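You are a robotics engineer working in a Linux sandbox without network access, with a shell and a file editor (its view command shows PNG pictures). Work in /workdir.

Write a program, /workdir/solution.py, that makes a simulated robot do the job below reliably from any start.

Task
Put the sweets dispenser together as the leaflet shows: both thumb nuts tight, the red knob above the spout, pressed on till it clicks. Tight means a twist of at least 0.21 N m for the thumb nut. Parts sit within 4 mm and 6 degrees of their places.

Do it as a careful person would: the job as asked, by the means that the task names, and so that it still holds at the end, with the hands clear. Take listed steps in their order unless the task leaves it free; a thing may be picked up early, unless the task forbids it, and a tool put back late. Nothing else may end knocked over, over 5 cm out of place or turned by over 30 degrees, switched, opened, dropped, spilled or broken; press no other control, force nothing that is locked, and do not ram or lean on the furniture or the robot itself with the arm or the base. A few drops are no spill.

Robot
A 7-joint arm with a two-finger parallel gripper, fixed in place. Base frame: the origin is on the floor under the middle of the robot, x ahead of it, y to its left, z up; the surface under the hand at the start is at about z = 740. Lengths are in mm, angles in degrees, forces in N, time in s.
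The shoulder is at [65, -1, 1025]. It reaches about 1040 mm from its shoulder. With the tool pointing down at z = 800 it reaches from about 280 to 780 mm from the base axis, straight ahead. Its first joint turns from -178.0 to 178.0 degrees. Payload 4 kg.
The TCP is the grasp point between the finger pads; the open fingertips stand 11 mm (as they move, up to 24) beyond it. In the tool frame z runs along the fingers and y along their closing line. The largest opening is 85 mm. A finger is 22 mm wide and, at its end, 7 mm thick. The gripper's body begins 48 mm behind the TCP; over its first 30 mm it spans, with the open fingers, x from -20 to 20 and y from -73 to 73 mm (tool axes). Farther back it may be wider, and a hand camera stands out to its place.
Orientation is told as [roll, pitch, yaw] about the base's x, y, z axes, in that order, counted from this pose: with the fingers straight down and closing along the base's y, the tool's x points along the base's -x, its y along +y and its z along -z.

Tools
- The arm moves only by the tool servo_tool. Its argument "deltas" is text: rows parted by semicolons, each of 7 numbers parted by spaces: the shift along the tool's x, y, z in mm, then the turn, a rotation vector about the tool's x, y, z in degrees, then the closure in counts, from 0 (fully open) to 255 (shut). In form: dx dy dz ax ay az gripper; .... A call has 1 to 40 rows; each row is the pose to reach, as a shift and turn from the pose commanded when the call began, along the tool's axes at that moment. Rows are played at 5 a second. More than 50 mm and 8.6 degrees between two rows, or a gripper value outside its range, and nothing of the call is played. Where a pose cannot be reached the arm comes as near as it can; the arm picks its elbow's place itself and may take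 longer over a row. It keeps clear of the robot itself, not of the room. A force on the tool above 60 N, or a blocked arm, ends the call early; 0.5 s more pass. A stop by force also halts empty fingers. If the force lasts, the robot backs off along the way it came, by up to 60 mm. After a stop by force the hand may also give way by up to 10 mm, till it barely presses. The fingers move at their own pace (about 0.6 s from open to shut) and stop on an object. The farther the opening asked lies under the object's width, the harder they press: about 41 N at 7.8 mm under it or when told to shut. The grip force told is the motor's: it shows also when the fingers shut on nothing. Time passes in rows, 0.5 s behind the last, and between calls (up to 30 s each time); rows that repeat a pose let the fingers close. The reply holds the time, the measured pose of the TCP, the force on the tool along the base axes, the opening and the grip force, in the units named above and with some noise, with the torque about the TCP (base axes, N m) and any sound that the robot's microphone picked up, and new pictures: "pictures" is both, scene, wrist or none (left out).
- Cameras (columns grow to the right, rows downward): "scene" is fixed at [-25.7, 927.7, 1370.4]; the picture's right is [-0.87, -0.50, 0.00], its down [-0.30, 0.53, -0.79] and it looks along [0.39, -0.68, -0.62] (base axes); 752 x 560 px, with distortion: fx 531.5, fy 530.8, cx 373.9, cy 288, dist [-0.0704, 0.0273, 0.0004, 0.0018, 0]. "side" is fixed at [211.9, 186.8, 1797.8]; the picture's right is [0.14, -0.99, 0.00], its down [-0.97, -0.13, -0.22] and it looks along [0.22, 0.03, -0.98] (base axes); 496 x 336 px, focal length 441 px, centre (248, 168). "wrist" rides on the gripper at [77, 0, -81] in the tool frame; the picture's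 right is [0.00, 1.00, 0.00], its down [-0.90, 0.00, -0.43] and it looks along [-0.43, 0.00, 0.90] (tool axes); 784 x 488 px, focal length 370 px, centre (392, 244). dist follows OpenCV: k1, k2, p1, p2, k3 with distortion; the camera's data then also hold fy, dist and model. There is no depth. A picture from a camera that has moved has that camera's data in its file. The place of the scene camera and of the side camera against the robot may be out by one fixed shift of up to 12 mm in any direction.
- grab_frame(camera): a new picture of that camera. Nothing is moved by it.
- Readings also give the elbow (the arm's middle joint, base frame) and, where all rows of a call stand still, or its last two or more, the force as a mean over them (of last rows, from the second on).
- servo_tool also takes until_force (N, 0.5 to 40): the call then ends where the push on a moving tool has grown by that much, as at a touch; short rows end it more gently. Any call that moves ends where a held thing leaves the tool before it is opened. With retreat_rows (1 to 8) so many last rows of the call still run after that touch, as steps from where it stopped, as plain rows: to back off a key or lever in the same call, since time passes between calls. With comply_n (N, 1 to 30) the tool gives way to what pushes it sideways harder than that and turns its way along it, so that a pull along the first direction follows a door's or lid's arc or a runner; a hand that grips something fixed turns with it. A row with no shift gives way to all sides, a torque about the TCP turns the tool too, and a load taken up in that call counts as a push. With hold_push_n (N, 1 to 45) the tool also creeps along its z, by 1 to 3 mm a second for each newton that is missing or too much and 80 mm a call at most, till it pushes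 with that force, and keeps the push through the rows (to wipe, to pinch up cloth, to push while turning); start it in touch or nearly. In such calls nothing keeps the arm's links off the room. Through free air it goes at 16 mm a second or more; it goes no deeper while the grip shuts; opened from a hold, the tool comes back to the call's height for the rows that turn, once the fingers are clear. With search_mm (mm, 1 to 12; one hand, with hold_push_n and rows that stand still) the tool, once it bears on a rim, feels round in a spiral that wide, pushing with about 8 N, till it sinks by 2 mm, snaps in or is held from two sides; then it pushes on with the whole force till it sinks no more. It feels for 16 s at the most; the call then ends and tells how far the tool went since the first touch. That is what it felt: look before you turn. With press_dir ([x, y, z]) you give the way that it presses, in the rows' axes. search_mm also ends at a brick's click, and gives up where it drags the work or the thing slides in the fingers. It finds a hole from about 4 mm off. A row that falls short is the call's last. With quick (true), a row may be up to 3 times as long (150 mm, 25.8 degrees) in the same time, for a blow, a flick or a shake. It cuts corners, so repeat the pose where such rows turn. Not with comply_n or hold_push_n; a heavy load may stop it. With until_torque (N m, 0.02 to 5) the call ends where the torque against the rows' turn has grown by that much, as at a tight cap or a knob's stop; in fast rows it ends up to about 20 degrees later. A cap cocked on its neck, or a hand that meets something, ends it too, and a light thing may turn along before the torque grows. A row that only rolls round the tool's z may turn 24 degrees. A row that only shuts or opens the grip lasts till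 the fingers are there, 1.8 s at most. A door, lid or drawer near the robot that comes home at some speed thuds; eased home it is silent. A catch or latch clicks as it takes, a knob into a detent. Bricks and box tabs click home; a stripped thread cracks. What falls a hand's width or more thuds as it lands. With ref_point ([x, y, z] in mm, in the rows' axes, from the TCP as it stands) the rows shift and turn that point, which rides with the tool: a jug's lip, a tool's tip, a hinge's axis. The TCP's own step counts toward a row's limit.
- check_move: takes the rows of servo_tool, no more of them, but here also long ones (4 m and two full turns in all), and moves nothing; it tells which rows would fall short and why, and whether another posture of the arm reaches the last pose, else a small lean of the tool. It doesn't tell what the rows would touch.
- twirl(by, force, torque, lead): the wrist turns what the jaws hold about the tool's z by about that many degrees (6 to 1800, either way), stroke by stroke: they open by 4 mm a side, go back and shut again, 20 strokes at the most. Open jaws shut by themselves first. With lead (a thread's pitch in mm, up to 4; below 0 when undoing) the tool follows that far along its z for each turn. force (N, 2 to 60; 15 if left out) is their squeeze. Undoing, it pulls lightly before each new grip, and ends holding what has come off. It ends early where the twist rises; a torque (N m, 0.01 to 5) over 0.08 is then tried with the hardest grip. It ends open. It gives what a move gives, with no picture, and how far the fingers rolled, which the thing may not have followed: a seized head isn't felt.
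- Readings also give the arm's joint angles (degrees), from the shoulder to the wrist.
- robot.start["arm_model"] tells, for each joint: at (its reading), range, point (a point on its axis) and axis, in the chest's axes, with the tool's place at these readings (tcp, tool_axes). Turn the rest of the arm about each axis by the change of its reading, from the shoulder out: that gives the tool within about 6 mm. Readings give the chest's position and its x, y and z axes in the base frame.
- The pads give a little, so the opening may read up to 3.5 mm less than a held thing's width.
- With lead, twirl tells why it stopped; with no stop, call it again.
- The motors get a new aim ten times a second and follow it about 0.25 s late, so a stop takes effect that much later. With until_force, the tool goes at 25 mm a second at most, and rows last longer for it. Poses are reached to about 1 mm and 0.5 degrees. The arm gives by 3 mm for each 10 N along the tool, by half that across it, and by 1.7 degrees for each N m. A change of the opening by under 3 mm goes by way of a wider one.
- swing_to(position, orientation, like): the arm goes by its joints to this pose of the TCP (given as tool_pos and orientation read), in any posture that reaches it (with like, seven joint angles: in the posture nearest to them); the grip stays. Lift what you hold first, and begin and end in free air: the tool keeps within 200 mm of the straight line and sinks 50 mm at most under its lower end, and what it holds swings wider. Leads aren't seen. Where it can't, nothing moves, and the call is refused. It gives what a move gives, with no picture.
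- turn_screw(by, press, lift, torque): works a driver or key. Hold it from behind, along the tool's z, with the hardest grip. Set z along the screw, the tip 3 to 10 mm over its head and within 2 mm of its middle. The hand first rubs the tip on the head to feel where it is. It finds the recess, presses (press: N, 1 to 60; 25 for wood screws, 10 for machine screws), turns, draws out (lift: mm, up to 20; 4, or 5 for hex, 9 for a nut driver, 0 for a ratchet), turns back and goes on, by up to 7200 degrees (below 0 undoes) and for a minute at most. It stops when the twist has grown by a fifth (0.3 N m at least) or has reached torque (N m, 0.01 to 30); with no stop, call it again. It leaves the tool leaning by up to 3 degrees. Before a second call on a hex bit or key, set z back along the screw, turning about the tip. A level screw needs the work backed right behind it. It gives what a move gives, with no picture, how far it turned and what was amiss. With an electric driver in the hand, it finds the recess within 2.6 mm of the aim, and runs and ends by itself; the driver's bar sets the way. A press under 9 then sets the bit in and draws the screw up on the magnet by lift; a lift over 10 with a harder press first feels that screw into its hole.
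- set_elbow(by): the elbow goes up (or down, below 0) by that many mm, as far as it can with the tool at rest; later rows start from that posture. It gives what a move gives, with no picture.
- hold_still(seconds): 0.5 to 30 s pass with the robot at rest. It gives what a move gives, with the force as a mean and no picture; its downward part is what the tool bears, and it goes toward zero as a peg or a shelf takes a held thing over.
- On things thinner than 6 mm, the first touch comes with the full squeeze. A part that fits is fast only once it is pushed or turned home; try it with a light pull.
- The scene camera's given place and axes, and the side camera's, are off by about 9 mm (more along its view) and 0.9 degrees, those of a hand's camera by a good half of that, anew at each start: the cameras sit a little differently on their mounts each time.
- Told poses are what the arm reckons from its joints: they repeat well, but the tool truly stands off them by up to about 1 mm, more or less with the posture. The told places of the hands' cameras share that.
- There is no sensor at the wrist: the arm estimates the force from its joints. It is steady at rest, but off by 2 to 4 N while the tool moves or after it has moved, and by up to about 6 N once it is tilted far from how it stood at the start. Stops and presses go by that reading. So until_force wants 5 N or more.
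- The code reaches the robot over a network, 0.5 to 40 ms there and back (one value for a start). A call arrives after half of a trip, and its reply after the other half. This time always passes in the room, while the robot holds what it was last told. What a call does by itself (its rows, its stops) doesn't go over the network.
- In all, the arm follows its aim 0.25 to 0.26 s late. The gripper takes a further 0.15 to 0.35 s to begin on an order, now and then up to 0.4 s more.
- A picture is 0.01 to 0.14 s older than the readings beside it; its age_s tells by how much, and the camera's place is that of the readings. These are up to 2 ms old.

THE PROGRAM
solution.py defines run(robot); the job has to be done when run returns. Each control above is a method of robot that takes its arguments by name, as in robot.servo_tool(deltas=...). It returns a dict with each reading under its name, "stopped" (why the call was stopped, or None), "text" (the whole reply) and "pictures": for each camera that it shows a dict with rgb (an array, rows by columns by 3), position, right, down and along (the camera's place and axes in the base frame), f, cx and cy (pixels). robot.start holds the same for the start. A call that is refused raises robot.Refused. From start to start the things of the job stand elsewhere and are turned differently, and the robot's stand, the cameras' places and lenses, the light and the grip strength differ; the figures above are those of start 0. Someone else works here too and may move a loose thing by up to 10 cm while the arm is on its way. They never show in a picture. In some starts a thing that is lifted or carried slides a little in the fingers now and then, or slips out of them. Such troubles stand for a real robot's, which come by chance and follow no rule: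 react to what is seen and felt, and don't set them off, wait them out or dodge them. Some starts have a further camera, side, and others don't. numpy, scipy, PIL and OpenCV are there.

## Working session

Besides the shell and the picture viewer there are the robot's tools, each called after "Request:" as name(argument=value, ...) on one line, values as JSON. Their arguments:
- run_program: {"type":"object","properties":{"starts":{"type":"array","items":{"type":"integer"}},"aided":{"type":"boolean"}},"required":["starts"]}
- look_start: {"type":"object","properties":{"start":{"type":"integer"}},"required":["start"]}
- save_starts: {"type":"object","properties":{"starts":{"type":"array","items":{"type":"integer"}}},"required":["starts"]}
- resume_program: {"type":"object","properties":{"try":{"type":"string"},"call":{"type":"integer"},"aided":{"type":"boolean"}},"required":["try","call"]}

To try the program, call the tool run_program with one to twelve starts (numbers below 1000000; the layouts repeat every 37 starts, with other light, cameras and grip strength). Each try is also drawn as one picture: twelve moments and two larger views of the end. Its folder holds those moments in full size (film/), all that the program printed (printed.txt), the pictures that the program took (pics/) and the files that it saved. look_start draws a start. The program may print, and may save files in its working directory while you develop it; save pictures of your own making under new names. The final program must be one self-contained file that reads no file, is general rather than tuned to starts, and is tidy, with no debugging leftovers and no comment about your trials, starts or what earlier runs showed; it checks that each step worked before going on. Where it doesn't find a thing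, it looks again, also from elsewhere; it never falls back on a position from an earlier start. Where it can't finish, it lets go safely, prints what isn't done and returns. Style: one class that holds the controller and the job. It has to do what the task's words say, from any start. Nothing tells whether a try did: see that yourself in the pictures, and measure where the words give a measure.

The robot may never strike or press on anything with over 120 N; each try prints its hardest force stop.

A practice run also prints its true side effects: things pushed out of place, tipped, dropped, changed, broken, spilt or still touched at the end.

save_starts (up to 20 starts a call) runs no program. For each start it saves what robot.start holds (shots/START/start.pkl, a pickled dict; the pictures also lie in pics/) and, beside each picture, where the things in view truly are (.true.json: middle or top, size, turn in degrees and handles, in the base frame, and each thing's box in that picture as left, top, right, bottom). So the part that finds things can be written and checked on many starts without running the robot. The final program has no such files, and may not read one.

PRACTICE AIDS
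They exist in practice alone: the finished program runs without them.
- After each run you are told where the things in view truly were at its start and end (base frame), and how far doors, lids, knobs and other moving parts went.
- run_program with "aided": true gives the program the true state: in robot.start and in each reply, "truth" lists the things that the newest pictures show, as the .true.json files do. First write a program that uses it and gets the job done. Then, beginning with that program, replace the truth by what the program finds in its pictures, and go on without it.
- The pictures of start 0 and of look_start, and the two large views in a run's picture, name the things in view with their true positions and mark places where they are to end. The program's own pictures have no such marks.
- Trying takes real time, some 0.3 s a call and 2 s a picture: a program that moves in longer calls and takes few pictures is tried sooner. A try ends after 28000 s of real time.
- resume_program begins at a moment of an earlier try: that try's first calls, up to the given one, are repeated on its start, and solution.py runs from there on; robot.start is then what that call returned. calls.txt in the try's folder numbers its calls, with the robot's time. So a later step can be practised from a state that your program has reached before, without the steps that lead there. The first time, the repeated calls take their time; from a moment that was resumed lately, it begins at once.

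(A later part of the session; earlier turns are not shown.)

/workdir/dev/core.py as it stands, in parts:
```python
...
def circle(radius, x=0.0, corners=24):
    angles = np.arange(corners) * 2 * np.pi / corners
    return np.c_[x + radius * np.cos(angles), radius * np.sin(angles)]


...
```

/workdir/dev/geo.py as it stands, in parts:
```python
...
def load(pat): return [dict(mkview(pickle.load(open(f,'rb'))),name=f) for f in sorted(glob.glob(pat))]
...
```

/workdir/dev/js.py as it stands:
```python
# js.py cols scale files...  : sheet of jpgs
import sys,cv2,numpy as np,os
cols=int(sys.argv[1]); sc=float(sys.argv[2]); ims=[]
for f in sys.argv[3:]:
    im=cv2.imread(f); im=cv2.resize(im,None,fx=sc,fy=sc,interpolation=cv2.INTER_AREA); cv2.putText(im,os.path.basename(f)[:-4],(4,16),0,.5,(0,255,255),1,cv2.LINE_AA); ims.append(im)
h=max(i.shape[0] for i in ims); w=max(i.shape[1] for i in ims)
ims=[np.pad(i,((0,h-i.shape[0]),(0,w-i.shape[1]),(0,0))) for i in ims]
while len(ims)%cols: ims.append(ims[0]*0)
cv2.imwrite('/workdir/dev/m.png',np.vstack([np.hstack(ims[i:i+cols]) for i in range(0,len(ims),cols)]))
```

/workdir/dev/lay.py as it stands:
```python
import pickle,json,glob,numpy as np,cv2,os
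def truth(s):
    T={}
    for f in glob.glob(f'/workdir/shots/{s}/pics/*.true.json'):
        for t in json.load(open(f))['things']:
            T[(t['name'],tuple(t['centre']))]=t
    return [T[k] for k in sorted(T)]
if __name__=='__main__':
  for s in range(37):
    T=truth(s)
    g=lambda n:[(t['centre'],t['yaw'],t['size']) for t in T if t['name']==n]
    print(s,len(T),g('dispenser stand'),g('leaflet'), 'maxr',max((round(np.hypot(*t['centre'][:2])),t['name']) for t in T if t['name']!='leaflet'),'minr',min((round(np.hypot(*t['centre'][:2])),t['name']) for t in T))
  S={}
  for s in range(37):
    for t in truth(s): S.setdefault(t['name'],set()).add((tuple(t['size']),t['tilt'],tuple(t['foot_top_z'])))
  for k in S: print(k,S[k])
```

Request:
run_program(starts=[0,2,5,7,13,16], aided=true)

```text
start 0: the program crashed; ended at 182 s after 138 calls; force stops 0; side effects: none; picture: runs/029_start0/film.png
truly, at the start (base frame, mm): catch dish middle [351.0, 174.0, 751.0], turned -8.0 degrees; wheel housing middle [431.0, 518.0, 766.0], turned -65.0 degrees; paddle wheel middle [170.0, 634.0, 759.0], turned -57.0 degrees; sweets hopper middle [219.0, 467.0, 797.0], turned -133.0 degrees; hopper baffle middle [614.0, 132.0, 770.0], turned -2.0 degrees; hopper lid middle [558.0, 267.0, 754.0], turned -140.0 degrees; sweets ticket middle [657.0, 18.0, 770.0], turned -52.0 degrees; thumb nut middle [208.0, 301.0, 747.0], turned 92.0 degrees; thumb nut middle [536.0, 23.0, 747.0], turned 78.0 degrees; dispenser knob middle [750.0, 296.0, 752.0], turned -120.0 degrees; dispenser stand middle [393.0, 351.0, 808.0], turned -45.0 degrees
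truly, at the end (base frame, mm): catch dish middle [351.0, 174.0, 751.0], turned -8.0 degrees; wheel housing middle [424.0, 382.0, 836.0], turned -45.0 degrees; paddle wheel middle [191.0, 605.0, 759.0], turned 95.0 degrees; sweets hopper middle [219.0, 467.0, 797.0], turned -133.0 degrees; hopper baffle middle [614.0, 132.0, 770.0], turned -2.0 degrees; hopper lid middle [558.0, 267.0, 754.0], turned -140.0 degrees; sweets ticket middle [657.0, 18.0, 770.0], turned -52.0 degrees; thumb nut middle [208.0, 301.0, 747.0], turned 92.0 degrees; thumb nut middle [536.0, 23.0, 747.0], turned 78.0 degrees; dispenser knob middle [750.0, 296.0, 752.0], turned -120.0 degrees
r [-1.2 -1.2  1.3] yaw 0.1 tilt 0
  RESULT [ 0.4 -0.2  0.3] [-0.1  0.   0.3]
== mark before wheel call 71 t 87.5 cpu 6
wheel plan 58(10,33,15)
  v013 place_again wheel 0.89 d [-1.  -2.3  0. ] [-0.  0.  0.] err [-0.  -1.6 -0.3] yaw 0.0 tilt 90
  v014 place_again wheel 0.90 d [0.  0.1 0. ] [-0.   0.  -0.1] err [-0.  -1.5 -0.3] yaw -0.1 tilt 90
  v015 place_again wheel 0.92 d [0.2 0.1 0. ] [ 0. -0. -0.] err [ 0.2 -1.3 -0.3] yaw -0.1 tilt 90
  width 2.8 35.3
   [91 servo_tool stopped: stopped in row 10: the held thing left the tool; the commanded pose is now the measured one]
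   [91 heard: thud]
  !! the wheel slipped out of the fingers t 113.4
  refound {'name': 'paddle wheel', 'centre': [192.0, 605.0, 759.0], 'size': [42.0, 38.0, 85.0], 'yaw': 95.0, 'tilt': 90, 'foot_top_z': [731.0, 787.0]}
wheel plan 82(10,33,15)
  v016 place_again wheel 0.52 d [ 0.8 -2.2  0. ] [ 0.  -0.  -0.8] err [-0.4 -2.5 -0.3] yaw -0.8 tilt 90
  v017 place_again wheel 0.48 d [-0.4 -0.3  0. ] [-0. -0.  0.] err [-0.8 -2.8 -0.3] yaw -0.7 tilt 90
  !! the wheel is not where it was t 130.1
  refound {'name': 'paddle wheel', 'centre': [192.0, 605.0, 759.0], 'size': [42.0, 38.0, 85.0], 'yaw': 95.0, 'tilt': 90, 'foot_top_z': [731.0, 787.0]}
wheel plan 82(10,33,15)
  v018 place_again wheel 0.54 d [ 0.3 -2.3  0. ] [-0.  -0.  -0.8] err [-0.9 -2.5 -0.3] yaw -0.8 tilt 90
  v019 place_again wheel 0.53 d [0.5 0.4 0. ] [-0. -0.  0.] err [-0.4 -2.1 -0.3] yaw -0.7 tilt 90
  v020 place_again wheel 0.35 d [0.4 0.1 0. ] [-0.   0.  -0.1] err [ 1.  -2.1 -0.3] yaw -0.9 tilt 90
  !! the wheel is not where it was t 159.8
  refound {'name': 'paddle wheel', 'centre': [191.0, 605.0, 759.0], 'size': [42.0, 38.0, 85.0], 'yaw': 95.0, 'tilt': 90, 'foot_top_z': [731.0, 787.0]}
wheel plan 82(10,33,15)
  v021 place_again wheel 0.49 d [ 1.9 -2.1  0. ] [ 0.  -0.  -0.9] err [ 0.7 -2.3 -0.3] yaw -0.9 tilt 90
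  !! the wheel is not where it was t 174.3
  refound {'name': 'paddle wheel', 'centre': [191.0, 605.0, 759.0], 'size': [42.0, 38.0, 85.0], 'yaw': 95.0, 'tilt': 90, 'foot_top_z': [731.0, 787.0]}
Traceback (most recent call last):
  File "solution.py", line 1040, in run
    a.retry(name,job)
    ~~~~~~~^^^^^^^^^^
  File "solution.py", line 1008, in retry
    raise RuntimeError('gave up')
RuntimeError: gave up

start 2: the program crashed; ended at 23 s after 16 calls; force stops 1, the hardest at 60 N; side effects: none; picture: runs/029_start2/film.png
truly, at the start (base frame, mm): catch dish middle [560.0, 15.0, 751.0], turned -42.0 degrees; wheel housing middle [223.0, 388.0, 766.0], turned 163.0 degrees; paddle wheel middle [67.0, 662.0, 759.0], turned -16.0 degrees; sweets hopper middle [200.0, 732.0, 797.0], turned 162.0 degrees; hopper baffle middle [688.0, 218.0, 770.0], turned -142.0 degrees; hopper lid middle [612.0, 327.0, 754.0], turned 151.0 degrees; sweets ticket middle [594.0, 138.0, 770.0], turned -51.0 degrees; thumb nut middle [133.0, 563.0, 747.0], turned -78.0 degrees; thumb nut middle [520.0, 380.0, 747.0], turned -119.0 degrees; dispenser knob middle [479.0, 155.0, 752.0], turned -103.0 degrees; dispenser stand middle [358.0, 457.0, 808.0], turned -45.0 degrees; ticket rest middle [595.0, 140.0, 748.0], turned -51.0 degrees
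truly, at the end (base frame, mm): catch dish middle [560.0, 15.0, 751.0], turned -42.0 degrees; wheel housing middle [223.0, 388.0, 766.0], turned 163.0 degrees; paddle wheel middle [67.0, 662.0, 759.0], turned -16.0 degrees; sweets hopper middle [200.0, 732.0, 797.0], turned 162.0 degrees; hopper baffle middle [688.0, 218.0, 770.0], turned -142.0 degrees; hopper lid middle [612.0, 327.0, 754.0], turned 151.0 degrees; sweets ticket middle [594.0, 138.0, 770.0], turned -51.0 degrees; thumb nut middle [133.0, 563.0, 747.0], turned -78.0 degrees; thumb nut middle [520.0, 380.0, 747.0], turned -119.0 degrees; dispenser knob middle [479.0, 155.0, 752.0], turned -103.0 degrees
   [16 servo_tool stopped: stopped in row 14: the force on the tool passed its limit at 60 N (the readings are from after the stop); the commanded pose is now the measured one]
Traceback (most recent call last):
  File "solution.py", line 1020, in run
    a=Dev(robot,STATE); survey(a)
                        ~~~~~~^^^
  File "solution.py", line 1017, in survey
    a.move(shifted(a.tool,max(0,1100-a.tool[2,3])*Z)); a.travel(T); v=a.look(); a.dump('survey',v); a.from_truth(v.truth)
                                                       ~~~~~~~~^^^
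  File "solution.py", line 644, in travel
    raise RuntimeError('the move was stopped: %s' % self.reply['stopped'])
RuntimeError: the move was stopped: stopped in row 14: the force on the tool passed its limit at 60 N (the readings are from after the stop); the commanded pose is now the measured one

start 5: the program ran to its end; ended at 371 s after 276 calls; force stops 0; side effects: none; picture: runs/029_start5/film.png
truly, at the start (base frame, mm): catch dish middle [225.0, 350.0, 751.0], turned 129.0 degrees; wheel housing middle [370.0, 211.0, 766.0], turned -173.0 degrees; paddle wheel middle [234.0, 540.0, 759.0], turned -24.0 degrees; sweets hopper middle [337.0, 745.0, 797.0], turned -6.0 degrees; hopper baffle middle [669.0, 334.0, 770.0], turned 58.0 degrees; hopper lid middle [571.0, 183.0, 754.0], turned -12.0 degrees; sweets ticket middle [701.0, 53.0, 770.0], turned -48.0 degrees; thumb nut middle [184.0, 450.0, 747.0], turned -6.0 degrees; thumb nut middle [714.0, 269.0, 747.0], turned 32.0 degrees; dispenser knob middle [587.0, 15.0, 752.0], turned -47.0 degrees; dispenser stand middle [429.0, 386.0, 808.0], turned -45.0 degrees
truly, at the end (base frame, mm): catch dish middle [225.0, 350.0, 751.0], turned 129.0 degrees; wheel housing middle [460.0, 417.0, 836.0], turned 135.0 degrees; paddle wheel middle [455.0, 411.0, 840.0], turned -45.0 degrees; sweets hopper middle [461.0, 417.0, 921.0], turned -45.0 degrees; hopper baffle middle [460.0, 416.0, 938.0], turned 135.0 degrees; hopper lid middle [461.0, 416.0, 984.0], turned 135.0 degrees; sweets ticket middle [462.0, 417.0, 1007.0], turned 135.0 degrees; thumb nut middle [184.0, 450.0, 747.0], turned -6.0 degrees; thumb nut middle [714.0, 269.0, 747.0], turned 32.0 degrees;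 dispenser knob middle [427.0, 384.0, 840.0], turned 135.0 degrees; dispenser stand middle [429.0, 386.0, 808.0], turned -45.0 degrees; leaflet middle [684.0, 578.0, 873.0], turned -43.0 degrees
ilt 0
  RESULT [-0.  -0.2  1. ] [-0.2  0.1  0.2]
== mark before lid call 206 t 275.6 cpu 17
lid plan 5(0,0,0)
  v048 place_again lid 0.93 d [-0.7  1.5  0. ] [ 0.  -0.   0.3] err [-0.7  1.5 -0. ] yaw 0.3 tilt 0
  v049 place_again lid 0.83 d [0.1 0.1 0. ] [-0. -0.  0.] err [-0.5  1.6 -0. ] yaw 0.3 tilt 0
  v050 place_again lid 0.72 d [0.4 0.2 0. ] [-0.   0.  -0.1] err [-0.1  0.8 -0. ] yaw 0.1 tilt 0
  width 13.9 41.9
  v051 inspect lid 0.74 d [-0.1  0.2 -0. ] [ 0.2  0.1 -0. ] err [-1.   1.1 -0.5] yaw -0.4 tilt 0
  v052 inspect lid 0.75 d [ 0. -0. -0.] [ 0.  -0.   0.1] err [-1.6  0.6 -0.4] yaw -0.4 tilt 0
  v053 follow_stand stand 0.81 d [-0.1 -0.5  0. ] [ 0.   0.  -0.1] err [-1.6  1.4 -1.4] yaw -0.2 tilt 0
  v054 follow_stand hopper 0.90 d [ 0.2  0.5 -0. ] [-0.  -0.   0.1] err [-1.7  1.  -1.3] yaw -0.5 tilt 0
  SHORT 2.3 [0.0, 2.6, 2.1]
  v055 inspect lid 0.73 d [-0. -0. -0.] [-0.1  0.  -0.1] err [-0.4  1.4 -1.2] yaw 0.1 tilt 0
  v056 job lid 0.84 d [-0.2  0.3  0.4] [ 0.3  0.3 -0.1] err [-1.5  1.6  0.2] yaw 0.0 tilt 0
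  RESULT [-0.3  0.7  2.3] [ 0.   0.5 -0.5]
== mark before ticket call 240 t 319.7 cpu 19
ticket plan 8(0,0,0)
   [242 check: row 25, 26, 27, 28, 29 (row 25: joint 6, 7 at its end (1 is at the shoulder); short by 7.0 mm and 111.0 degrees; another posture of the arm reaches the last pos]
   [244 swing]
  v057 place_again ticket 0.81 d [-0.5  1.7  0. ] [ 0.1  0.3 -0. ] err [-0.4  1.7 -0. ] yaw -0.0 tilt 5
  v058 place_again ticket 0.67 d [ 1.   0.7 -0. ] [ 0.2 -1.3 -0.1] err [ 0.1  2.3 -0. ] yaw -0.1 tilt 5
  v059 place_again ticket 0.91 d [ 1.6 -2.   0. ] [ 0.8  1.1 -0.2] err [ 1.1 -1.1 -0. ] yaw -0.3 tilt 1
  width 2.7 36.6
   [261 check: row 33, 34 (row 33: joint 6, 7 at its end (1 is at the shoulder); short by 4.0 mm and 68.0 degrees; another posture of the arm reaches the last pose)]
   [263 swing]
  v060 inspect ticket 0.89 d [-1.1  0.9  2.5] [ 1.9  2.1 -0.1] err [-2.2  3.6  2.8] yaw 0.1 tilt 1
  v061 inspect ticket 0.96 d [-0.3  0.2  0.3] [ 0.1  0.2 -0. ] err [-3.1  3.5  2.7] yaw 0.0 tilt 2
  v062 follow_stand stand 0.80 d [0.2 0.2 0. ] [0. 0. 0.] err [-1.4  1.6 -1.4] yaw -0.2 tilt 0
  v063 follow_stand lid 0.85 d [-0.3 -0.2 -0. ] [-0.  0. -0.] err [-1.6  1.6  0.2] yaw 0.1 tilt 0
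  SHORT 4.3 [0.0, 1.9, -0.2]
  v064 inspect ticket 0.78 d [-0.3  0.4  0.3] [ 0.2  0.1 -0.1] err [-3.4  3.1  2.7] yaw -0.0 tilt 2
  v065 job ticket 0.95 d [-0.   0.3 -0.1] [0.5 1.6 0.6] err [-2.7  3.2  4.6] yaw -0.4 tilt 2
  RESULT [-0.5  0.8  4.3] [-0.6  1.8  0.6]

start 7: the program crashed; ended at 169 s after 142 calls; force stops 0; side effects: none; picture: runs/029_start7/film.png
truly, at the start (base frame, mm): catch dish middle [691.0, 294.0, 751.0], turned -88.0 degrees; wheel housing middle [310.0, 209.0, 766.0], turned 174.0 degrees; paddle wheel middle [255.0, 481.0, 759.0], turned -31.0 degrees; sweets hopper middle [233.0, 660.0, 797.0], turned 64.0 degrees; hopper baffle middle [576.0, 201.0, 770.0], turned 99.0 degrees; hopper lid middle [685.0, -61.0, 754.0], turned -155.0 degrees; sweets ticket middle [605.0, 56.0, 770.0], turned -75.0 degrees; thumb nut middle [363.0, 460.0, 747.0], turned 55.0 degrees; thumb nut middle [242.0, 314.0, 747.0], turned 28.0 degrees; dispenser knob middle [865.0, 156.0, 752.0], turned 112.0 degrees; dispenser stand middle [429.0, 316.0, 808.0], turned -45.0 degrees
truly, at the end (base frame, mm): catch dish middle [691.0, 294.0, 751.0], turned -88.0 degrees; wheel housing middle [460.0, 347.0, 836.0], turned 135.0 degrees; paddle wheel middle [265.0, 485.0, 761.0], turned -31.0 degrees; sweets hopper middle [233.0, 660.0, 797.0], turned 64.0 degrees; hopper baffle middle [576.0, 201.0, 770.0], turned 99.0 degrees; hopper lid middle [685.0, -61.0, 754.0], turned -155.0 degrees; sweets ticket middle [605.0, 56.0, 770.0], turned -75.0 degrees; thumb nut middle [363.0, 460.0, 747.0], turned 55.0 degrees; thumb nut middle [242.0, 314.0, 747.0], turned 28.0 degrees; dispenser knob middle [865.0, 156.0, 752.0], turned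 112.0 degrees; dispenser stand middle [429.0, 316.0, 808.0], turned -45.0 degrees
 0.82 d [-0.2  0.2 -3.8] [0.7 0.3 0.2] err [-0.2  0.4 -1. ] yaw 0.4 tilt 1
  v012 inspect housing 0.79 d [ 0.  0. -0.] [ 0. -0. -0.] err [-0.2  0.5 -0.9] yaw -0.1 tilt 0
  v013 follow_stand stand 0.74 d [-0.1 -0.1 -0. ] [-0. -0.  0.] err [-0.7  0.3 -2. ] yaw 0.0 tilt 0
  SHORT -0.3 [-1.2, 0.4, 1.2]
  v014 inspect housing 0.82 d [-0.1 -0.1  0. ] [-0.1  0.1  0. ] err [ 0.3  0.5 -1.5] yaw 0.2 tilt 0
  v015 job housing 0.85 d [-0.1 -0.   0.3] [ 0.  -0.1  0. ] err [ 0.1  0.4 -0.2] yaw 0.2 tilt 0
  RESULT [-0.5 -0.4  0.3] [-0.1  0.   0.2]
== mark before wheel call 92 t 109.4 cpu 6
wheel plan 35(0,30,0)
  v016 place_again wheel 0.84 d [ 0.4  1.3 -0. ] [-0.  -0.   0.3] err [ 1.   2.3 -0.3] yaw 0.3 tilt 90
  v017 place_again wheel 0.94 d [ 0.   0.2 -0. ] [ 0.   0.  -0.1] err [ 1.   2.4 -0.3] yaw 0.3 tilt 90
  v018 place_again wheel 0.89 d [ 0.2 -0.1 -0. ] [ 0.   0.  -0.2] err [ 1.2  2.3 -0.3] yaw 0.1 tilt 90
  !! the wheel slipped out of the fingers t 130.8
  refound {'name': 'paddle wheel', 'centre': [265.0, 485.0, 761.0], 'size': [42.0, 38.0, 85.0], 'yaw': -31.0, 'tilt': 90, 'foot_top_z': [734.0, 788.0]}
wheel plan 35(0,30,0)
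  v019 place_again wheel 0.35 d [1.4 0.9 0. ] [-0.   0.  -0.4] err [ 1.9  2.  -2.3] yaw -0.4 tilt 90
  !! the wheel is not where it was t 141.5
  refound {'name': 'paddle wheel', 'centre': [265.0, 485.0, 761.0], 'size': [42.0, 38.0, 85.0], 'yaw': -31.0, 'tilt': 90, 'foot_top_z': [734.0, 788.0]}
wheel plan 35(0,30,0)
  v020 place_again wheel 0.39 d [1.6 0.6 0. ] [-0.  0. -1.] err [ 2.1  1.7 -2.3] yaw -1.0 tilt 90
  !! the wheel is not where it was t 152.3
  refound {'name': 'paddle wheel', 'centre': [265.0, 485.0, 761.0], 'size': [42.0, 38.0, 85.0], 'yaw': -31.0, 'tilt': 90, 'foot_top_z': [734.0, 788.0]}
wheel plan 35(0,30,0)
  v021 place_again wheel 0.31 d [0.8 1.1 0. ] [-0.   0.  -0.3] err [ 1.4  2.1 -2.3] yaw -0.3 tilt 90
  !! the wheel is not where it was t 163.1
  refound {'name': 'paddle wheel', 'centre': [265.0, 485.0, 761.0], 'size': [42.0, 38.0, 85.0], 'yaw': -31.0, 'tilt': 90, 'foot_top_z': [734.0, 788.0]}
Traceback (most recent call last):
  File "solution.py", line 1040, in run
    a.retry(name,job)
    ~~~~~~~^^^^^^^^^^
  File "solution.py", line 1008, in retry
    raise RuntimeError('gave up')
RuntimeError: gave up

start 13: the program ran to its end; ended at 372 s after 278 calls; force stops 0; side effects: none; picture: runs/029_start13/film.png
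truly, at the start (base frame, mm): catch dish middle [617.0, 104.0, 751.0], turned 104.0 degrees; wheel housing middle [405.0, 629.0, 766.0], turned -1.0 degrees; paddle wheel middle [179.0, 488.0, 759.0], turned -15.0 degrees; sweets hopper middle [594.0, 529.0, 797.0], turned -52.0 degrees; hopper baffle middle [675.0, 197.0, 770.0], turned -69.0 degrees; hopper lid middle [738.0, 349.0, 754.0], turned 3.0 degrees; sweets ticket middle [759.0, 82.0, 770.0], turned -82.0 degrees; thumb nut middle [533.0, 183.0, 747.0], turned -94.0 degrees; thumb nut middle [679.0, 37.0, 747.0], turned -37.0 degrees; dispenser knob middle [397.0, 270.0, 752.0], turned -11.0 degrees; ticket rest middle [761.0, 82.0, 748.0], turned -82.0 degrees
truly, at the end (base frame, mm): catch dish middle [617.0, 104.0, 751.0], turned 104.0 degrees; wheel housing middle [530.0, 418.0, 836.0], turned -45.0 degrees; paddle wheel middle [525.0, 413.0, 840.0], turned -45.0 degrees; sweets hopper middle [531.0, 417.0, 921.0], turned -45.0 degrees; hopper baffle middle [531.0, 417.0, 938.0], turned -44.0 degrees; hopper lid middle [531.0, 417.0, 984.0], turned -45.0 degrees; sweets ticket middle [531.0, 418.0, 1007.0], turned -45.0 degrees; thumb nut middle [533.0, 183.0, 747.0], turned -94.0 degrees; thumb nut middle [679.0, 37.0, 747.0], turned -37.0 degrees; dispenser knob middle [497.0, 385.0, 840.0], turned -45.0 degrees; dispenser stand middle [499.0, 387.0, 808.0], turned -45.0 degrees; leaflet middle [752.0, 604.0, 873.0], turned -45.0 degrees
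46 inspect baffle 0.72 d [0.  0.3 0.5] [-0.7  0.8 -0. ] err [ 0.7 -1.3 -0.5] yaw 0.1 tilt 0
  v047 job baffle 0.67 d [0.4 0.2 0. ] [ 1.1 -1.2  0.8] err [ 0.5 -1.7  0.5] yaw -0.1 tilt 0
  RESULT [-0.3 -0.2  0.9] [-0.4  0.   0.7]
== mark before lid call 209 t 277.6 cpu 19
lid plan 55(16,15,15)
   [211 check: row 6, 7, 8, 9, 10, 11, 12, 13, 14, 15 (row 6: joint 7 at its end (1 is at the shoulder); short by 10.0 mm and 3.0 degrees; another posture of the arm reaches t]
   [213 swing]
  v048 place_again lid 0.96 d [ 0.3 -2.   0. ] [ 0.   0.  -0.1] err [ 0.3 -2.  -0. ] yaw -0.1 tilt 0
  v049 place_again lid 0.80 d [0.1 0.3 0. ] [-0.  -0.   0.1] err [ 0.5 -1.7 -0. ] yaw 0.0 tilt 0
  v050 place_again lid 0.66 d [0.  0.1 0. ] [-0. -0.  0.] err [ 0.5 -1.7 -0. ] yaw 0.0 tilt 0
  width 14.0 35.1
  v051 inspect lid 0.74 d [ 0.1 -0.1 -0.1] [-0.4 -0.3 -0.1] err [ 0.1 -0.7 -0.3] yaw 0.2 tilt 0
  v052 inspect lid 0.70 d [ 0.  0. -0.] [0. 0. 0.] err [ 0.6 -1.4 -0.2] yaw 0.2 tilt 1
  v053 follow_stand stand 0.77 d [ 1.   0.1 -0. ] [-0.   0.  -0.2] err [ 1.2 -1.2 -1.3] yaw -0.3 tilt 0
  v054 follow_stand hopper 0.97 d [-0.3  0.1  0. ] [-0.  -0.  -0.3] err [ 1.9 -0.4 -1. ] yaw -0.1 tilt 0
  SHORT 2.3 [-1.0, 0.7, 1.4]
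  v055 inspect lid 0.73 d [-0.  0.  0.] [-0.  0. -0.] err [-0.1 -1.4  0.4] yaw -0.6 tilt 0
  v056 job lid 0.83 d [0.  0.1 0.2] [ 0.2 -0.3  0.2] err [-0.2 -1.3  0.6] yaw -0.4 tilt 0
  RESULT [-0.   0.1  2.4] [-0.3  0.6 -0.2]
== mark before ticket call 244 t 328.6 cpu 20
ticket plan 40(0,0,0)
  v057 place_again ticket 0.82 d [ 2.1 -0.7 -0. ] [ 0.8 -0.6  0.5] err [ 1.8 -1.  -0. ] yaw 0.5 tilt 5
  v058 place_again ticket 0.68 d [ 0.  -0.1  0. ] [-0.8  0.   0.4] err [ 1.9 -0.8 -0. ] yaw 0.9 tilt 5
  v059 place_again ticket 0.87 d [-0.6 -0.2  0. ] [0.  0.4 0. ] err [-0.5 -1.  -0. ] yaw -0.1 tilt 1
  width 2.7 29.7
  v060 inspect ticket 0.91 d [ 0.4 -0.3  2.3] [ 0.6  0.3 -0. ] err [ 0.3 -1.6  2.4] yaw 0.5 tilt 0
  v061 inspect ticket 0.79 d [-0.1 -0.   0.8] [0.2 0.3 0. ] err [ 0.2 -2.   3.4] yaw -0.2 tilt 1
  v062 follow_stand stand 0.86 d [-0.4 -0.3 -0. ] [-0.  0. -0.] err [ 0.8 -1.5 -1.3] yaw -0.3 tilt 0
  v063 follow_stand lid 0.84 d [ 0.5  0.1 -0. ] [-0.   0.   0.1] err [-0.1 -1.5  0.6] yaw -0.3 tilt 0
  SHORT 3.6 [-1.2, -0.2, 1.9]
  v064 inspect ticket 0.83 d [ 1.1 -1.2  0.4] [-0.9 -0.9  0.1] err [ 1.1 -2.6  3.6] yaw -0.1 tilt 1
  v065 job ticket 0.99 d [ 1.  -0.5 -0.1] [-1.2 -0.9 -0.4] err [ 1.7 -3.5  4.5] yaw -0.5 tilt 0
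  RESULT [-3.  -0.4  3.8] [ 0.   2.7 -0.2]

start 16: the program crashed; ended at 8 s after 3 calls; force stops 0; side effects: none; picture: runs/029_start16/film.png
truly, at the start (base frame, mm): catch dish middle [365.0, 312.0, 751.0], turned -148.0 degrees; wheel housing middle [500.0, 547.0, 766.0], turned -96.0 degrees; paddle wheel middle [387.0, 574.0, 759.0], turned -71.0 degrees; sweets hopper middle [611.0, 619.0, 797.0], turned 95.0 degrees; hopper baffle middle [790.0, -29.0, 770.0], turned 77.0 degrees; hopper lid middle [561.0, 199.0, 754.0], turned -176.0 degrees; sweets ticket middle [441.0, 71.0, 770.0], turned -109.0 degrees; thumb nut middle [389.0, 428.0, 747.0], turned 42.0 degrees; thumb nut middle [435.0, 164.0, 747.0], turned 68.0 degrees; dispenser knob middle [436.0, -37.0, 752.0], turned -65.0 degrees; ticket rest middle [443.0, 70.0, 748.0], turned -109.0 degrees
truly, at the end (base frame, mm): catch dish middle [365.0, 312.0, 751.0], turned -148.0 degrees; wheel housing middle [500.0, 547.0, 766.0], turned -96.0 degrees; paddle wheel middle [387.0, 574.0, 759.0], turned -71.0 degrees; sweets hopper middle [611.0, 619.0, 797.0], turned 95.0 degrees; hopper baffle middle [790.0, -29.0, 770.0], turned 77.0 degrees; hopper lid middle [561.0, 199.0, 754.0], turned -176.0 degrees; sweets ticket middle [441.0, 71.0, 770.0], turned -109.0 degrees; thumb nut middle [389.0, 428.0, 747.0], turned 42.0 degrees; thumb nut middle [435.0, 164.0, 747.0], turned 68.0 degrees; dispenser knob middle [436.0, -37.0, 752.0], turned -65.0 degrees
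   [3 servo_tool stopped: stopped in row 17: the arm was blocked (hand on something outside); the commanded pose is now the measured one]
Traceback (most recent call last):
  File "solution.py", line 1020, in run
    a=Dev(robot,STATE); survey(a)
                        ~~~~~~^^^
  File "solution.py", line 1017, in survey
    a.move(shifted(a.tool,max(0,1100-a.tool[2,3])*Z)); a.travel(T); v=a.look(); a.dump('survey',v); a.from_truth(v.truth)
                                                       ~~~~~~~~^^^
  File "solution.py", line 644, in travel
    raise RuntimeError('the move was stopped: %s' % self.reply['stopped'])
RuntimeError: the move was stopped: stopped in row 17: the arm was blocked (hand on something outside); the commanded pose is now the measured one
```

```bash
cd /workdir; ls runs/029_start2/film runs/029_start16/film; python3 - <<'E'
import cv2,glob,numpy as np
ims=[]
for s in (2,16):
    f=sorted(glob.glob(f'/workdir/runs/029_start{s}/film/*'))
    for k in (-4,-1): ims.append(cv2.resize(cv2.imread(f[k]),(640,480)))
cv2.imwrite('/workdir/dev/m.png',np.vstack([np.hstack(ims[:2]),np.hstack(ims[2:])]))
E
cat runs/029_start2/calls.txt | tail -5
```

```text
runs/029_start16/film:
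00_0s.png
01_0s.png
02_0s.png
03_8s.png
04_8s.png
05_8s.png
06_8s.png
07_8s.png
08_8s.png
09_8s.png
10_8s.png
11_8s.png

runs/029_start2/film:
00_0s.png
01_0s.png
02_8s.png
03_8s.png
04_8s.png
05_15s.png
06_15s.png
07_20s.png
08_20s.png
09_20s.png
10_23s.png
11_23s.png
12 19.1 s servo_tool
13 19.1 s grab_frame
14 20.1 s servo_tool
15 20.1 s check_move
16 23.3 s servo_tool
```

View /workdir/dev/m.png

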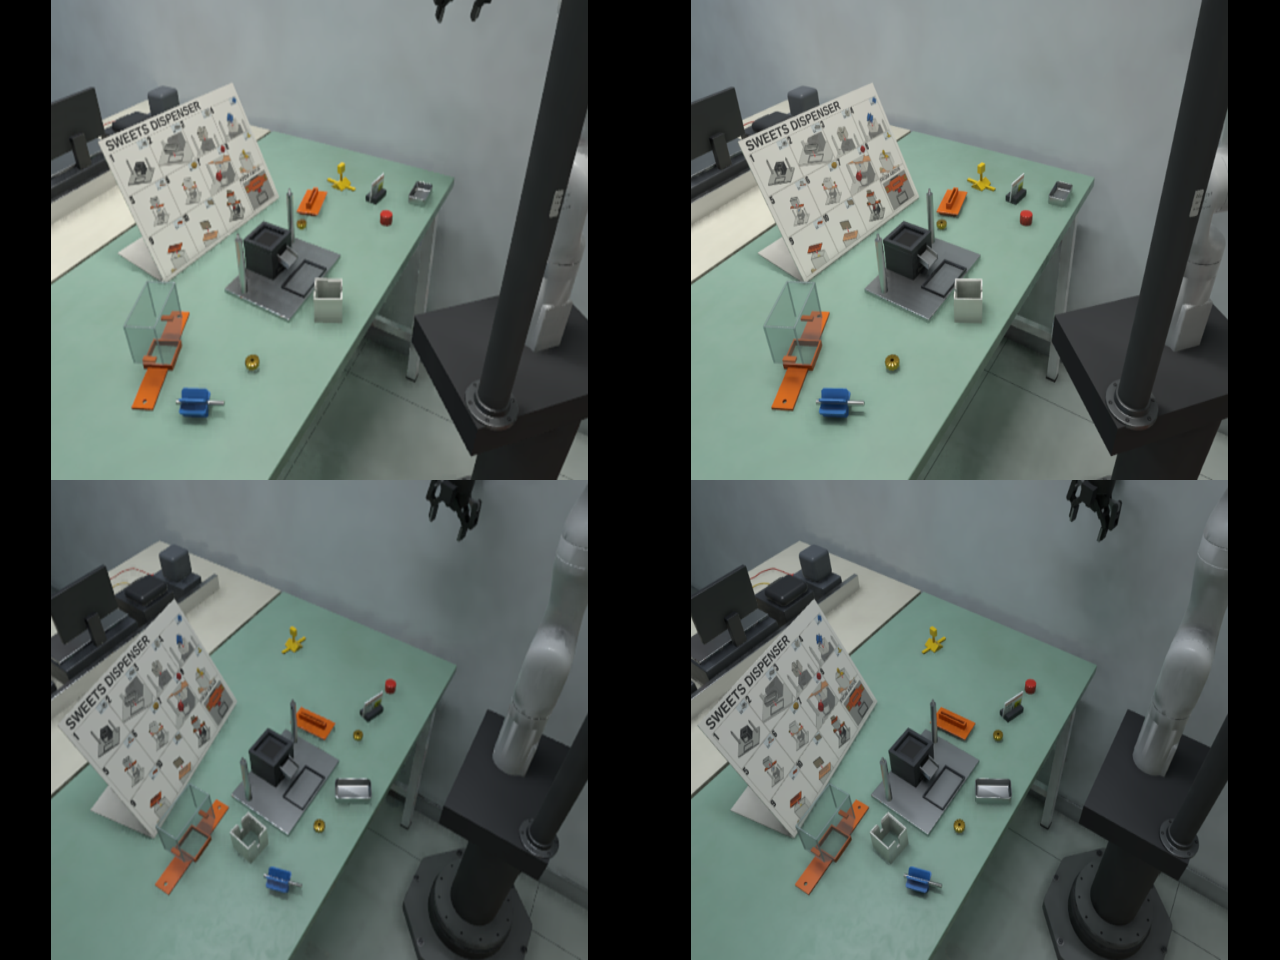

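```bash
cd /workdir/dev; cat > ortho.py <<'E'
import pickle,numpy as np,cv2,sys
from lay import truth
def ortho(p,res=6,x0=-500,x1=1300,y0=-900,y1=1300):
    xs=np.arange(x1,x0,-res); ys=np.arange(y1,y0,-res); P=np.stack(np.meshgrid(xs,ys,indexing='ij')+(np.full((len(xs),len(ys)),740.),),-1)
    c=(P-p['position'])@np.c_[p['right'],p['down'],p['along']]; u=c[...,:2]/np.maximum(c[...,2:],1)
    if 'dist' in p:
        k1,k2,p1,p2,k3=p['dist']; r=(u**2).sum(-1,keepdims=True); u=np.where(r<1.2,u*(1+k1*r+k2*r*r),9)
    u=(u*[p['f'],p.get('fy',p['f'])]+[p['cx'],p['cy']]).astype(np.float32)
    im=cv2.remap(p['rgb'],u,None,cv2.INTER_LINEAR); pt=lambda x,y:(int((y1-y)/res),int((x1-x)/res))
    cv2.circle(im,pt(0,0),3,(255,0,0),-1); cv2.circle(im,pt(0,0),int(500/res),(255,0,0),1); cv2.circle(im,pt(0,0),int(900/res),(255,0,0),1)
    return im,pt
if __name__=='__main__':
    ims=[]
    for s in map(int,sys.argv[1:]):
        st=pickle.load(open(f'/workdir/shots/{s}/start.pkl','rb')); im,pt=ortho(st['pictures']['scene'],7)
        for t in truth(s): cv2.circle(im,pt(*t['centre'][:2]),2,(255,255,0),-1)
        cv2.circle(im,pt(*st['tool_pos'][:2]),3,(0,0,255),-1)
        cv2.putText(im,str(s),(4,16),0,.6,(255,255,0),1); ims.append(im)
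    while len(ims)%5: ims.append(ims[0]*0)
    cv2.imwrite('m.png',np.vstack([np.hstack(ims[i:i+5]) for i in range(0,len(ims),5)])[...,::-1])
E
python3 ortho.py $(seq 0 19)
```

```text
(no output)
```

View /workdir/dev/m.png

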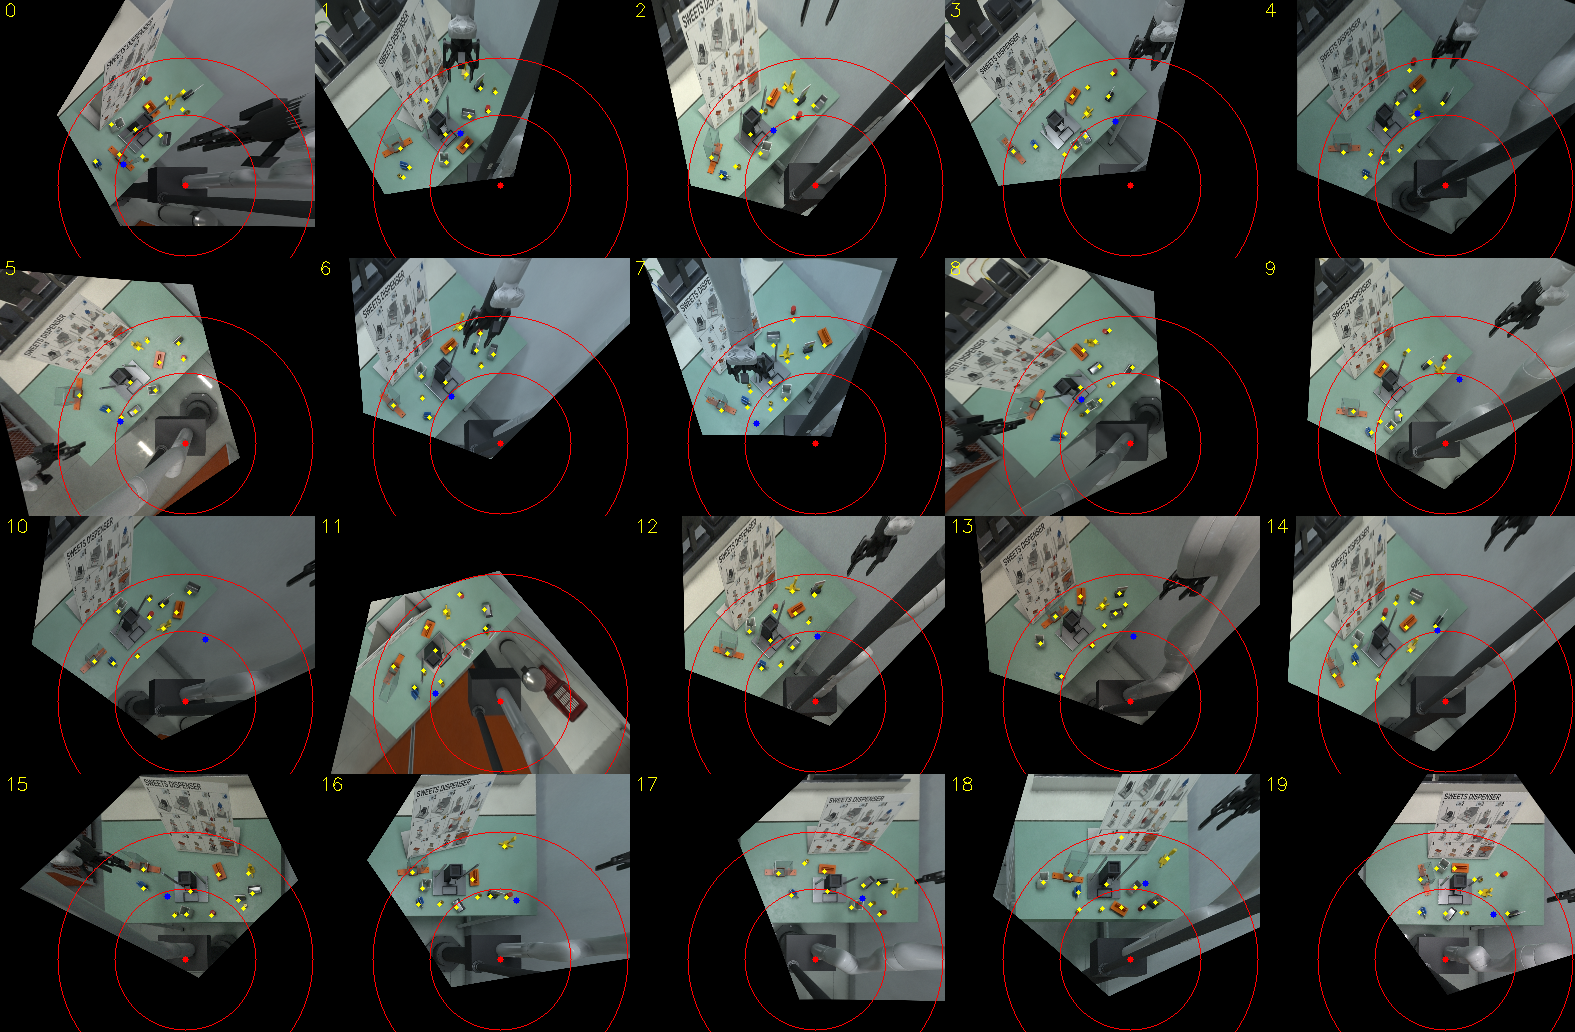

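```bash
cd /workdir
for s in 5 13; do grep -E "plan|SHORT|RESULT|press|heard|width|knob|wheel" runs/029_start$s/printed.txt | cut -c1-125 | head -48; echo; done; tail -62 runs/029_start7/calls.txt | head -36 | tr '\n' ';'
```

```text
housing plan 3(0,0,0)
  width 58.1 41.6
  SHORT 0.2 [-0.2, 1.2, 0.5]
  RESULT [ 0.  -0.3  0.5] [ 0.  -0.   0.1]
== mark before wheel call 70 t 82.0 cpu 6
wheel plan 33(0,29,0)
  v013 place_again wheel 0.80 d [-1.2  0.6 -0. ] [ 0.   0.  -0.1] err [-0.7  1.7 -0.3] yaw -0.1 tilt 90
  v014 place_again wheel 0.88 d [ 0.1 -0.3 -0. ] [ 0.  -0.  -0.1] err [-0.6  1.5 -0.3] yaw -0.2 tilt 90
  v015 place_again wheel 0.80 d [ 0.5 -0.4  0. ] [ 0.   0.  -0.4] err [-0.2  2.1 -0.3] yaw -0.5 tilt 90
  width 2.7 36.8
  v016 inspect wheel 0.79 d [0.  0.  0.3] [-0.3  0.5 -0.3] err [-0.3  1.3 -0.3] yaw 0.1 tilt 90
  v017 inspect wheel 0.78 d [0.1 0.1 0. ] [ 0.6 -0.6  0. ] err [-0.6  2.1  0.3] yaw -0.4 tilt 91
  SHORT 0.5 [-1.3, -0.4, 0.1]
  v020 inspect wheel 0.56 d [-0.2 -0.1 -0.1] [-0.   0.2  0. ] err [ 0.1  1.6 -0. ] yaw -0.1 tilt 90
  v021 job wheel 0.81 d [ 0.4 -0.2  0.5] [2.5 2.5 0.2] err [-0.6  1.4  0.5] yaw 0.1 tilt 90
  RESULT [0.4 0.1 0.9] [-0.1  3.6  0.2]
hopper plan 85(60,15,15)
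  width 2.7 37.0
  SHORT 0.2 [0.9, 1.8, 2.1]
  RESULT [ 0.5 -0.  -0.4] [ 0.1 -0.1 -0.2]
== mark before knob call 134 t 160.4 cpu 8
knob plan 149(16,59,29)
  v030 place_again knob 0.82 d [-1.6  0.6 -0. ] [ 0.  0. -0.] err [-1.6  0.6 -0.2] yaw -0.0 tilt 0
  v031 place_again knob 0.69 d [-0.4 -0.1  0. ] [ 0. -0. -0.] err [-1.9  0.5 -0.2] yaw -0.0 tilt 0
  v032 place_again knob 0.53 d [-0.   0.5  0. ] [ 0. -0. -0.] err [-1.   0.  -0.2] yaw -0.0 tilt 0
  width 33.7 41.9
  v033 inspect knob 0.78 d [-0.6 -0.9  0.1] [-0.4  0.5  0.1] err [-1.4  0.2  0.2] yaw -0.1 tilt 90
  v034 inspect knob 0.68 d [-0.6 -0.6  0.1] [-0.   0.1  0. ] err [-2.6 -0.6  1.1] yaw 0.4 tilt 90
  v036 follow_stand wheel 0.76 d [-0.2  0.2 -0. ] [-0.  -0.  -0.5] err [-0.2  0.6  0.5] yaw -0.3 tilt 90
   [165 heard: snap]
  SHORT 4.2 [-0.3, -0.1, 1.5]
  v037 inspect knob 0.64 d [-0.1 -0.  -0. ] [-0.1  0.1  0.1] err [-2.1 -0.8  0.2] yaw -0.3 tilt 91
== mark knob on call 166 t 212.6 cpu 16
  press 12 [-0.3 -0.2  3.8] [0.0, 0.7, 1.9]
  press 20 [ 0.3 -0.2  3.8] [-1.6, 1.3, 1.4]
  v038 job knob 0.78 d [-0.2  0.   0.3] [-0.5  0.3 -0. ] err [-1.9 -0.   0.8] yaw -0.2 tilt 90
  RESULT [ 0.1 -0.2  3.9] [ 0.1  0.9 -0.2]
baffle plan 3(0,0,0)
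  width 13.9 42.0
  SHORT 0.5 [1.3, 1.5, 2.1]
  RESULT [-0.  -0.2  1. ] [-0.2  0.1  0.2]
lid plan 5(0,0,0)
  width 13.9 41.9
  SHORT 2.3 [0.0, 2.6, 2.1]
  RESULT [-0.3  0.7  2.3] [ 0.   0.5 -0.5]
ticket plan 8(0,0,0)
  width 2.7 36.6
  SHORT 4.3 [0.0, 1.9, -0.2]

housing plan 16(0,0,0)
  width 58.1 34.2
  SHORT 0.4 [-0.5, -0.3, 1.9]
  RESULT [ 0.5 -0.1  0.3] [0.1 0.1 0.2]
== mark before wheel call 73 t 90.1 cpu 6
wheel plan 35(0,29,0)
  v013 place_again wheel 0.81 d [ 0.3 -1.   0. ] [-0.  -0.  -0.3] err [ 0.6  0.2 -0.3] yaw -0.3 tilt 90
  v014 place_again wheel 0.82 d [ 0.  -0.3  0. ] [-0.  -0.  -0.2] err [ 0.6 -0.2 -0.3] yaw -0.4 tilt 90
  v015 place_again wheel 0.79 d [0.1 0.1 0. ] [-0.   0.   0.3] err [ 0.7 -0.1 -0.3] yaw -0.1 tilt 90
  width 2.7 29.5
  v016 inspect wheel 0.83 d [0.3 0.  0.4] [-0.3 -0.   0.1] err [ 0.4 -0.4  0.3] yaw 0.3 tilt 90
  v017 inspect wheel 0.82 d [0.1 0.1 0.2] [ 0.1 -0.3  0.2] err [ 0.6  0.2 -0.2] yaw 0.4 tilt 90
  SHORT 0.7 [-0.2, -0.9, 0.9]
  v020 inspect wheel 0.71 d [-0.  -0.1 -0. ] [-0.1  0.2  0.1] err [ 1.5 -0.1  0.2] yaw -0.0 tilt 90
  v021 job wheel 0.75 d [-0.1 -0.9  0.6] [2.7 2.3 0. ] err [ 1.3 -0.   0.8] yaw 0.0 tilt 90
  RESULT [ 0.6 -0.1  1.3] [ 0.2  3.5 -0. ]
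hopper plan 84(60,15,15)
  width 2.7 30.4
  SHORT 0.5 [-0.2, 0.3, 0.5]
  RESULT [ 0.3 -1.3 -0.3] [-1.3 -0.   0.3]
== mark before knob call 139 t 170.9 cpu 9
knob plan 121(16,45,44)
  v030 place_again knob 0.92 d [-0.2 -1.5 -0. ] [ 0.  0. -0.] err [-0.2 -1.5 -0.2] yaw -0.0 tilt 0
  v031 place_again knob 0.65 d [ 0.9 -0.   0. ] [-0. -0.  0.] err [ 0.7 -1.5 -0.2] yaw 0.0 tilt 0
  v032 place_again knob 0.70 d [-1.9  1.4  0. ] [-0.  0. -0.] err [-1.2 -0.2 -0.2] yaw 0.0 tilt 0
  width 33.1 34.7
  v033 inspect knob 0.85 d [-0.9 -1.   1.4] [ 1.3 -1.3  0. ] err [-0.4 -1.5  1.8] yaw 0.1 tilt 90
  v034 inspect knob 0.86 d [ 0.1 -0.1  0.4] [ 0.  -0.   0.1] err [-0.9 -1.5  2.6] yaw 2.9 tilt 88
  v036 follow_stand wheel 0.78 d [-0.9 -0.6 -0. ] [-0.   0.  -0.3] err [ 0.3 -1.1  0.8] yaw -0.3 tilt 90
  SHORT 15.2 [-0.2, -0.4, 1.2]
  v037 inspect knob 0.89 d [-0.1 -0.   0.3] [-0.1  0.   0.2] err [-0.4 -1.7  2.9] yaw 2.8 tilt 88
== mark knob on call 170 t 219.6 cpu 17
  press 12 [-0.2  2.  14.1] [0.3, -0.5, 2.6]
   [172 heard: snap]
  press 20 [-0.6  1.9  1.4] [-0.2, 0.0, 4.0]
  v038 job knob 0.90 d [-0.3 -0.5  0. ] [ 0.8 -0.8  0.3] err [-0.3 -2.   2.4] yaw 0.3 tilt 90
  RESULT [1.9 0.4 1.9] [ 0.6 -1.1 -0.1]
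baffle plan 19(0,0,0)
  width 14.0 34.3
  SHORT 0.2 [-0.7, 0.5, 1.4]
  RESULT [-0.3 -0.2  0.9] [-0.4  0.   0.7]
lid plan 55(16,15,15)
  width 14.0 35.1
  SHORT 2.3 [-1.0, 0.7, 1.4]
  RESULT [-0.   0.1  2.4] [-0.3  0.6 -0.2]
ticket plan 40(0,0,0)
  width 2.7 29.7
  SHORT 3.6 [-1.2, -0.2, 1.9]

81 98.7 s grab_frame;82 99.7 s servo_tool;83 99.7 s grab_frame;84 100.8 s servo_tool;85 101.8 s servo_tool;86 102.7 s servo_tool;87 103.6 s servo_tool;88 106.7 s servo_tool;89 106.7 s grab_frame;90 108.3 s servo_tool;91 109.4 s servo_tool;92 109.4 s grab_frame;93 111.5 s servo_tool;94 111.6 s check_move;95 114.3 s servo_tool;96 114.3 s grab_frame;97 118.3 s servo_tool;98 118.3 s grab_frame;99 119.3 s servo_tool;100 120.2 s servo_tool;101 121.1 s servo_tool;102 122.0 s servo_tool;103 124.6 s servo_tool;104 125.5 s servo_tool;105 126.4 s servo_tool;106 127.3 s servo_tool;107 128.2 s servo_tool;108 129.7 s servo_tool;109 129.8 s grab_frame;110 130.8 s servo_tool;111 132.7 s servo_tool;112 133.8 s servo_tool;113 133.8 s check_move;114 136.3 s servo_tool;115 136.3 s grab_frame;116 138.5 s servo_tool;
```

```bash
cd /workdir; python3 dev/js.py 2 0.8 runs/029_start0/v015*.jpg runs/029_start0/v016*.jpg runs/029_start7/v018*.jpg runs/029_start7/v019*.jpg
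```

```text
(no output)
```

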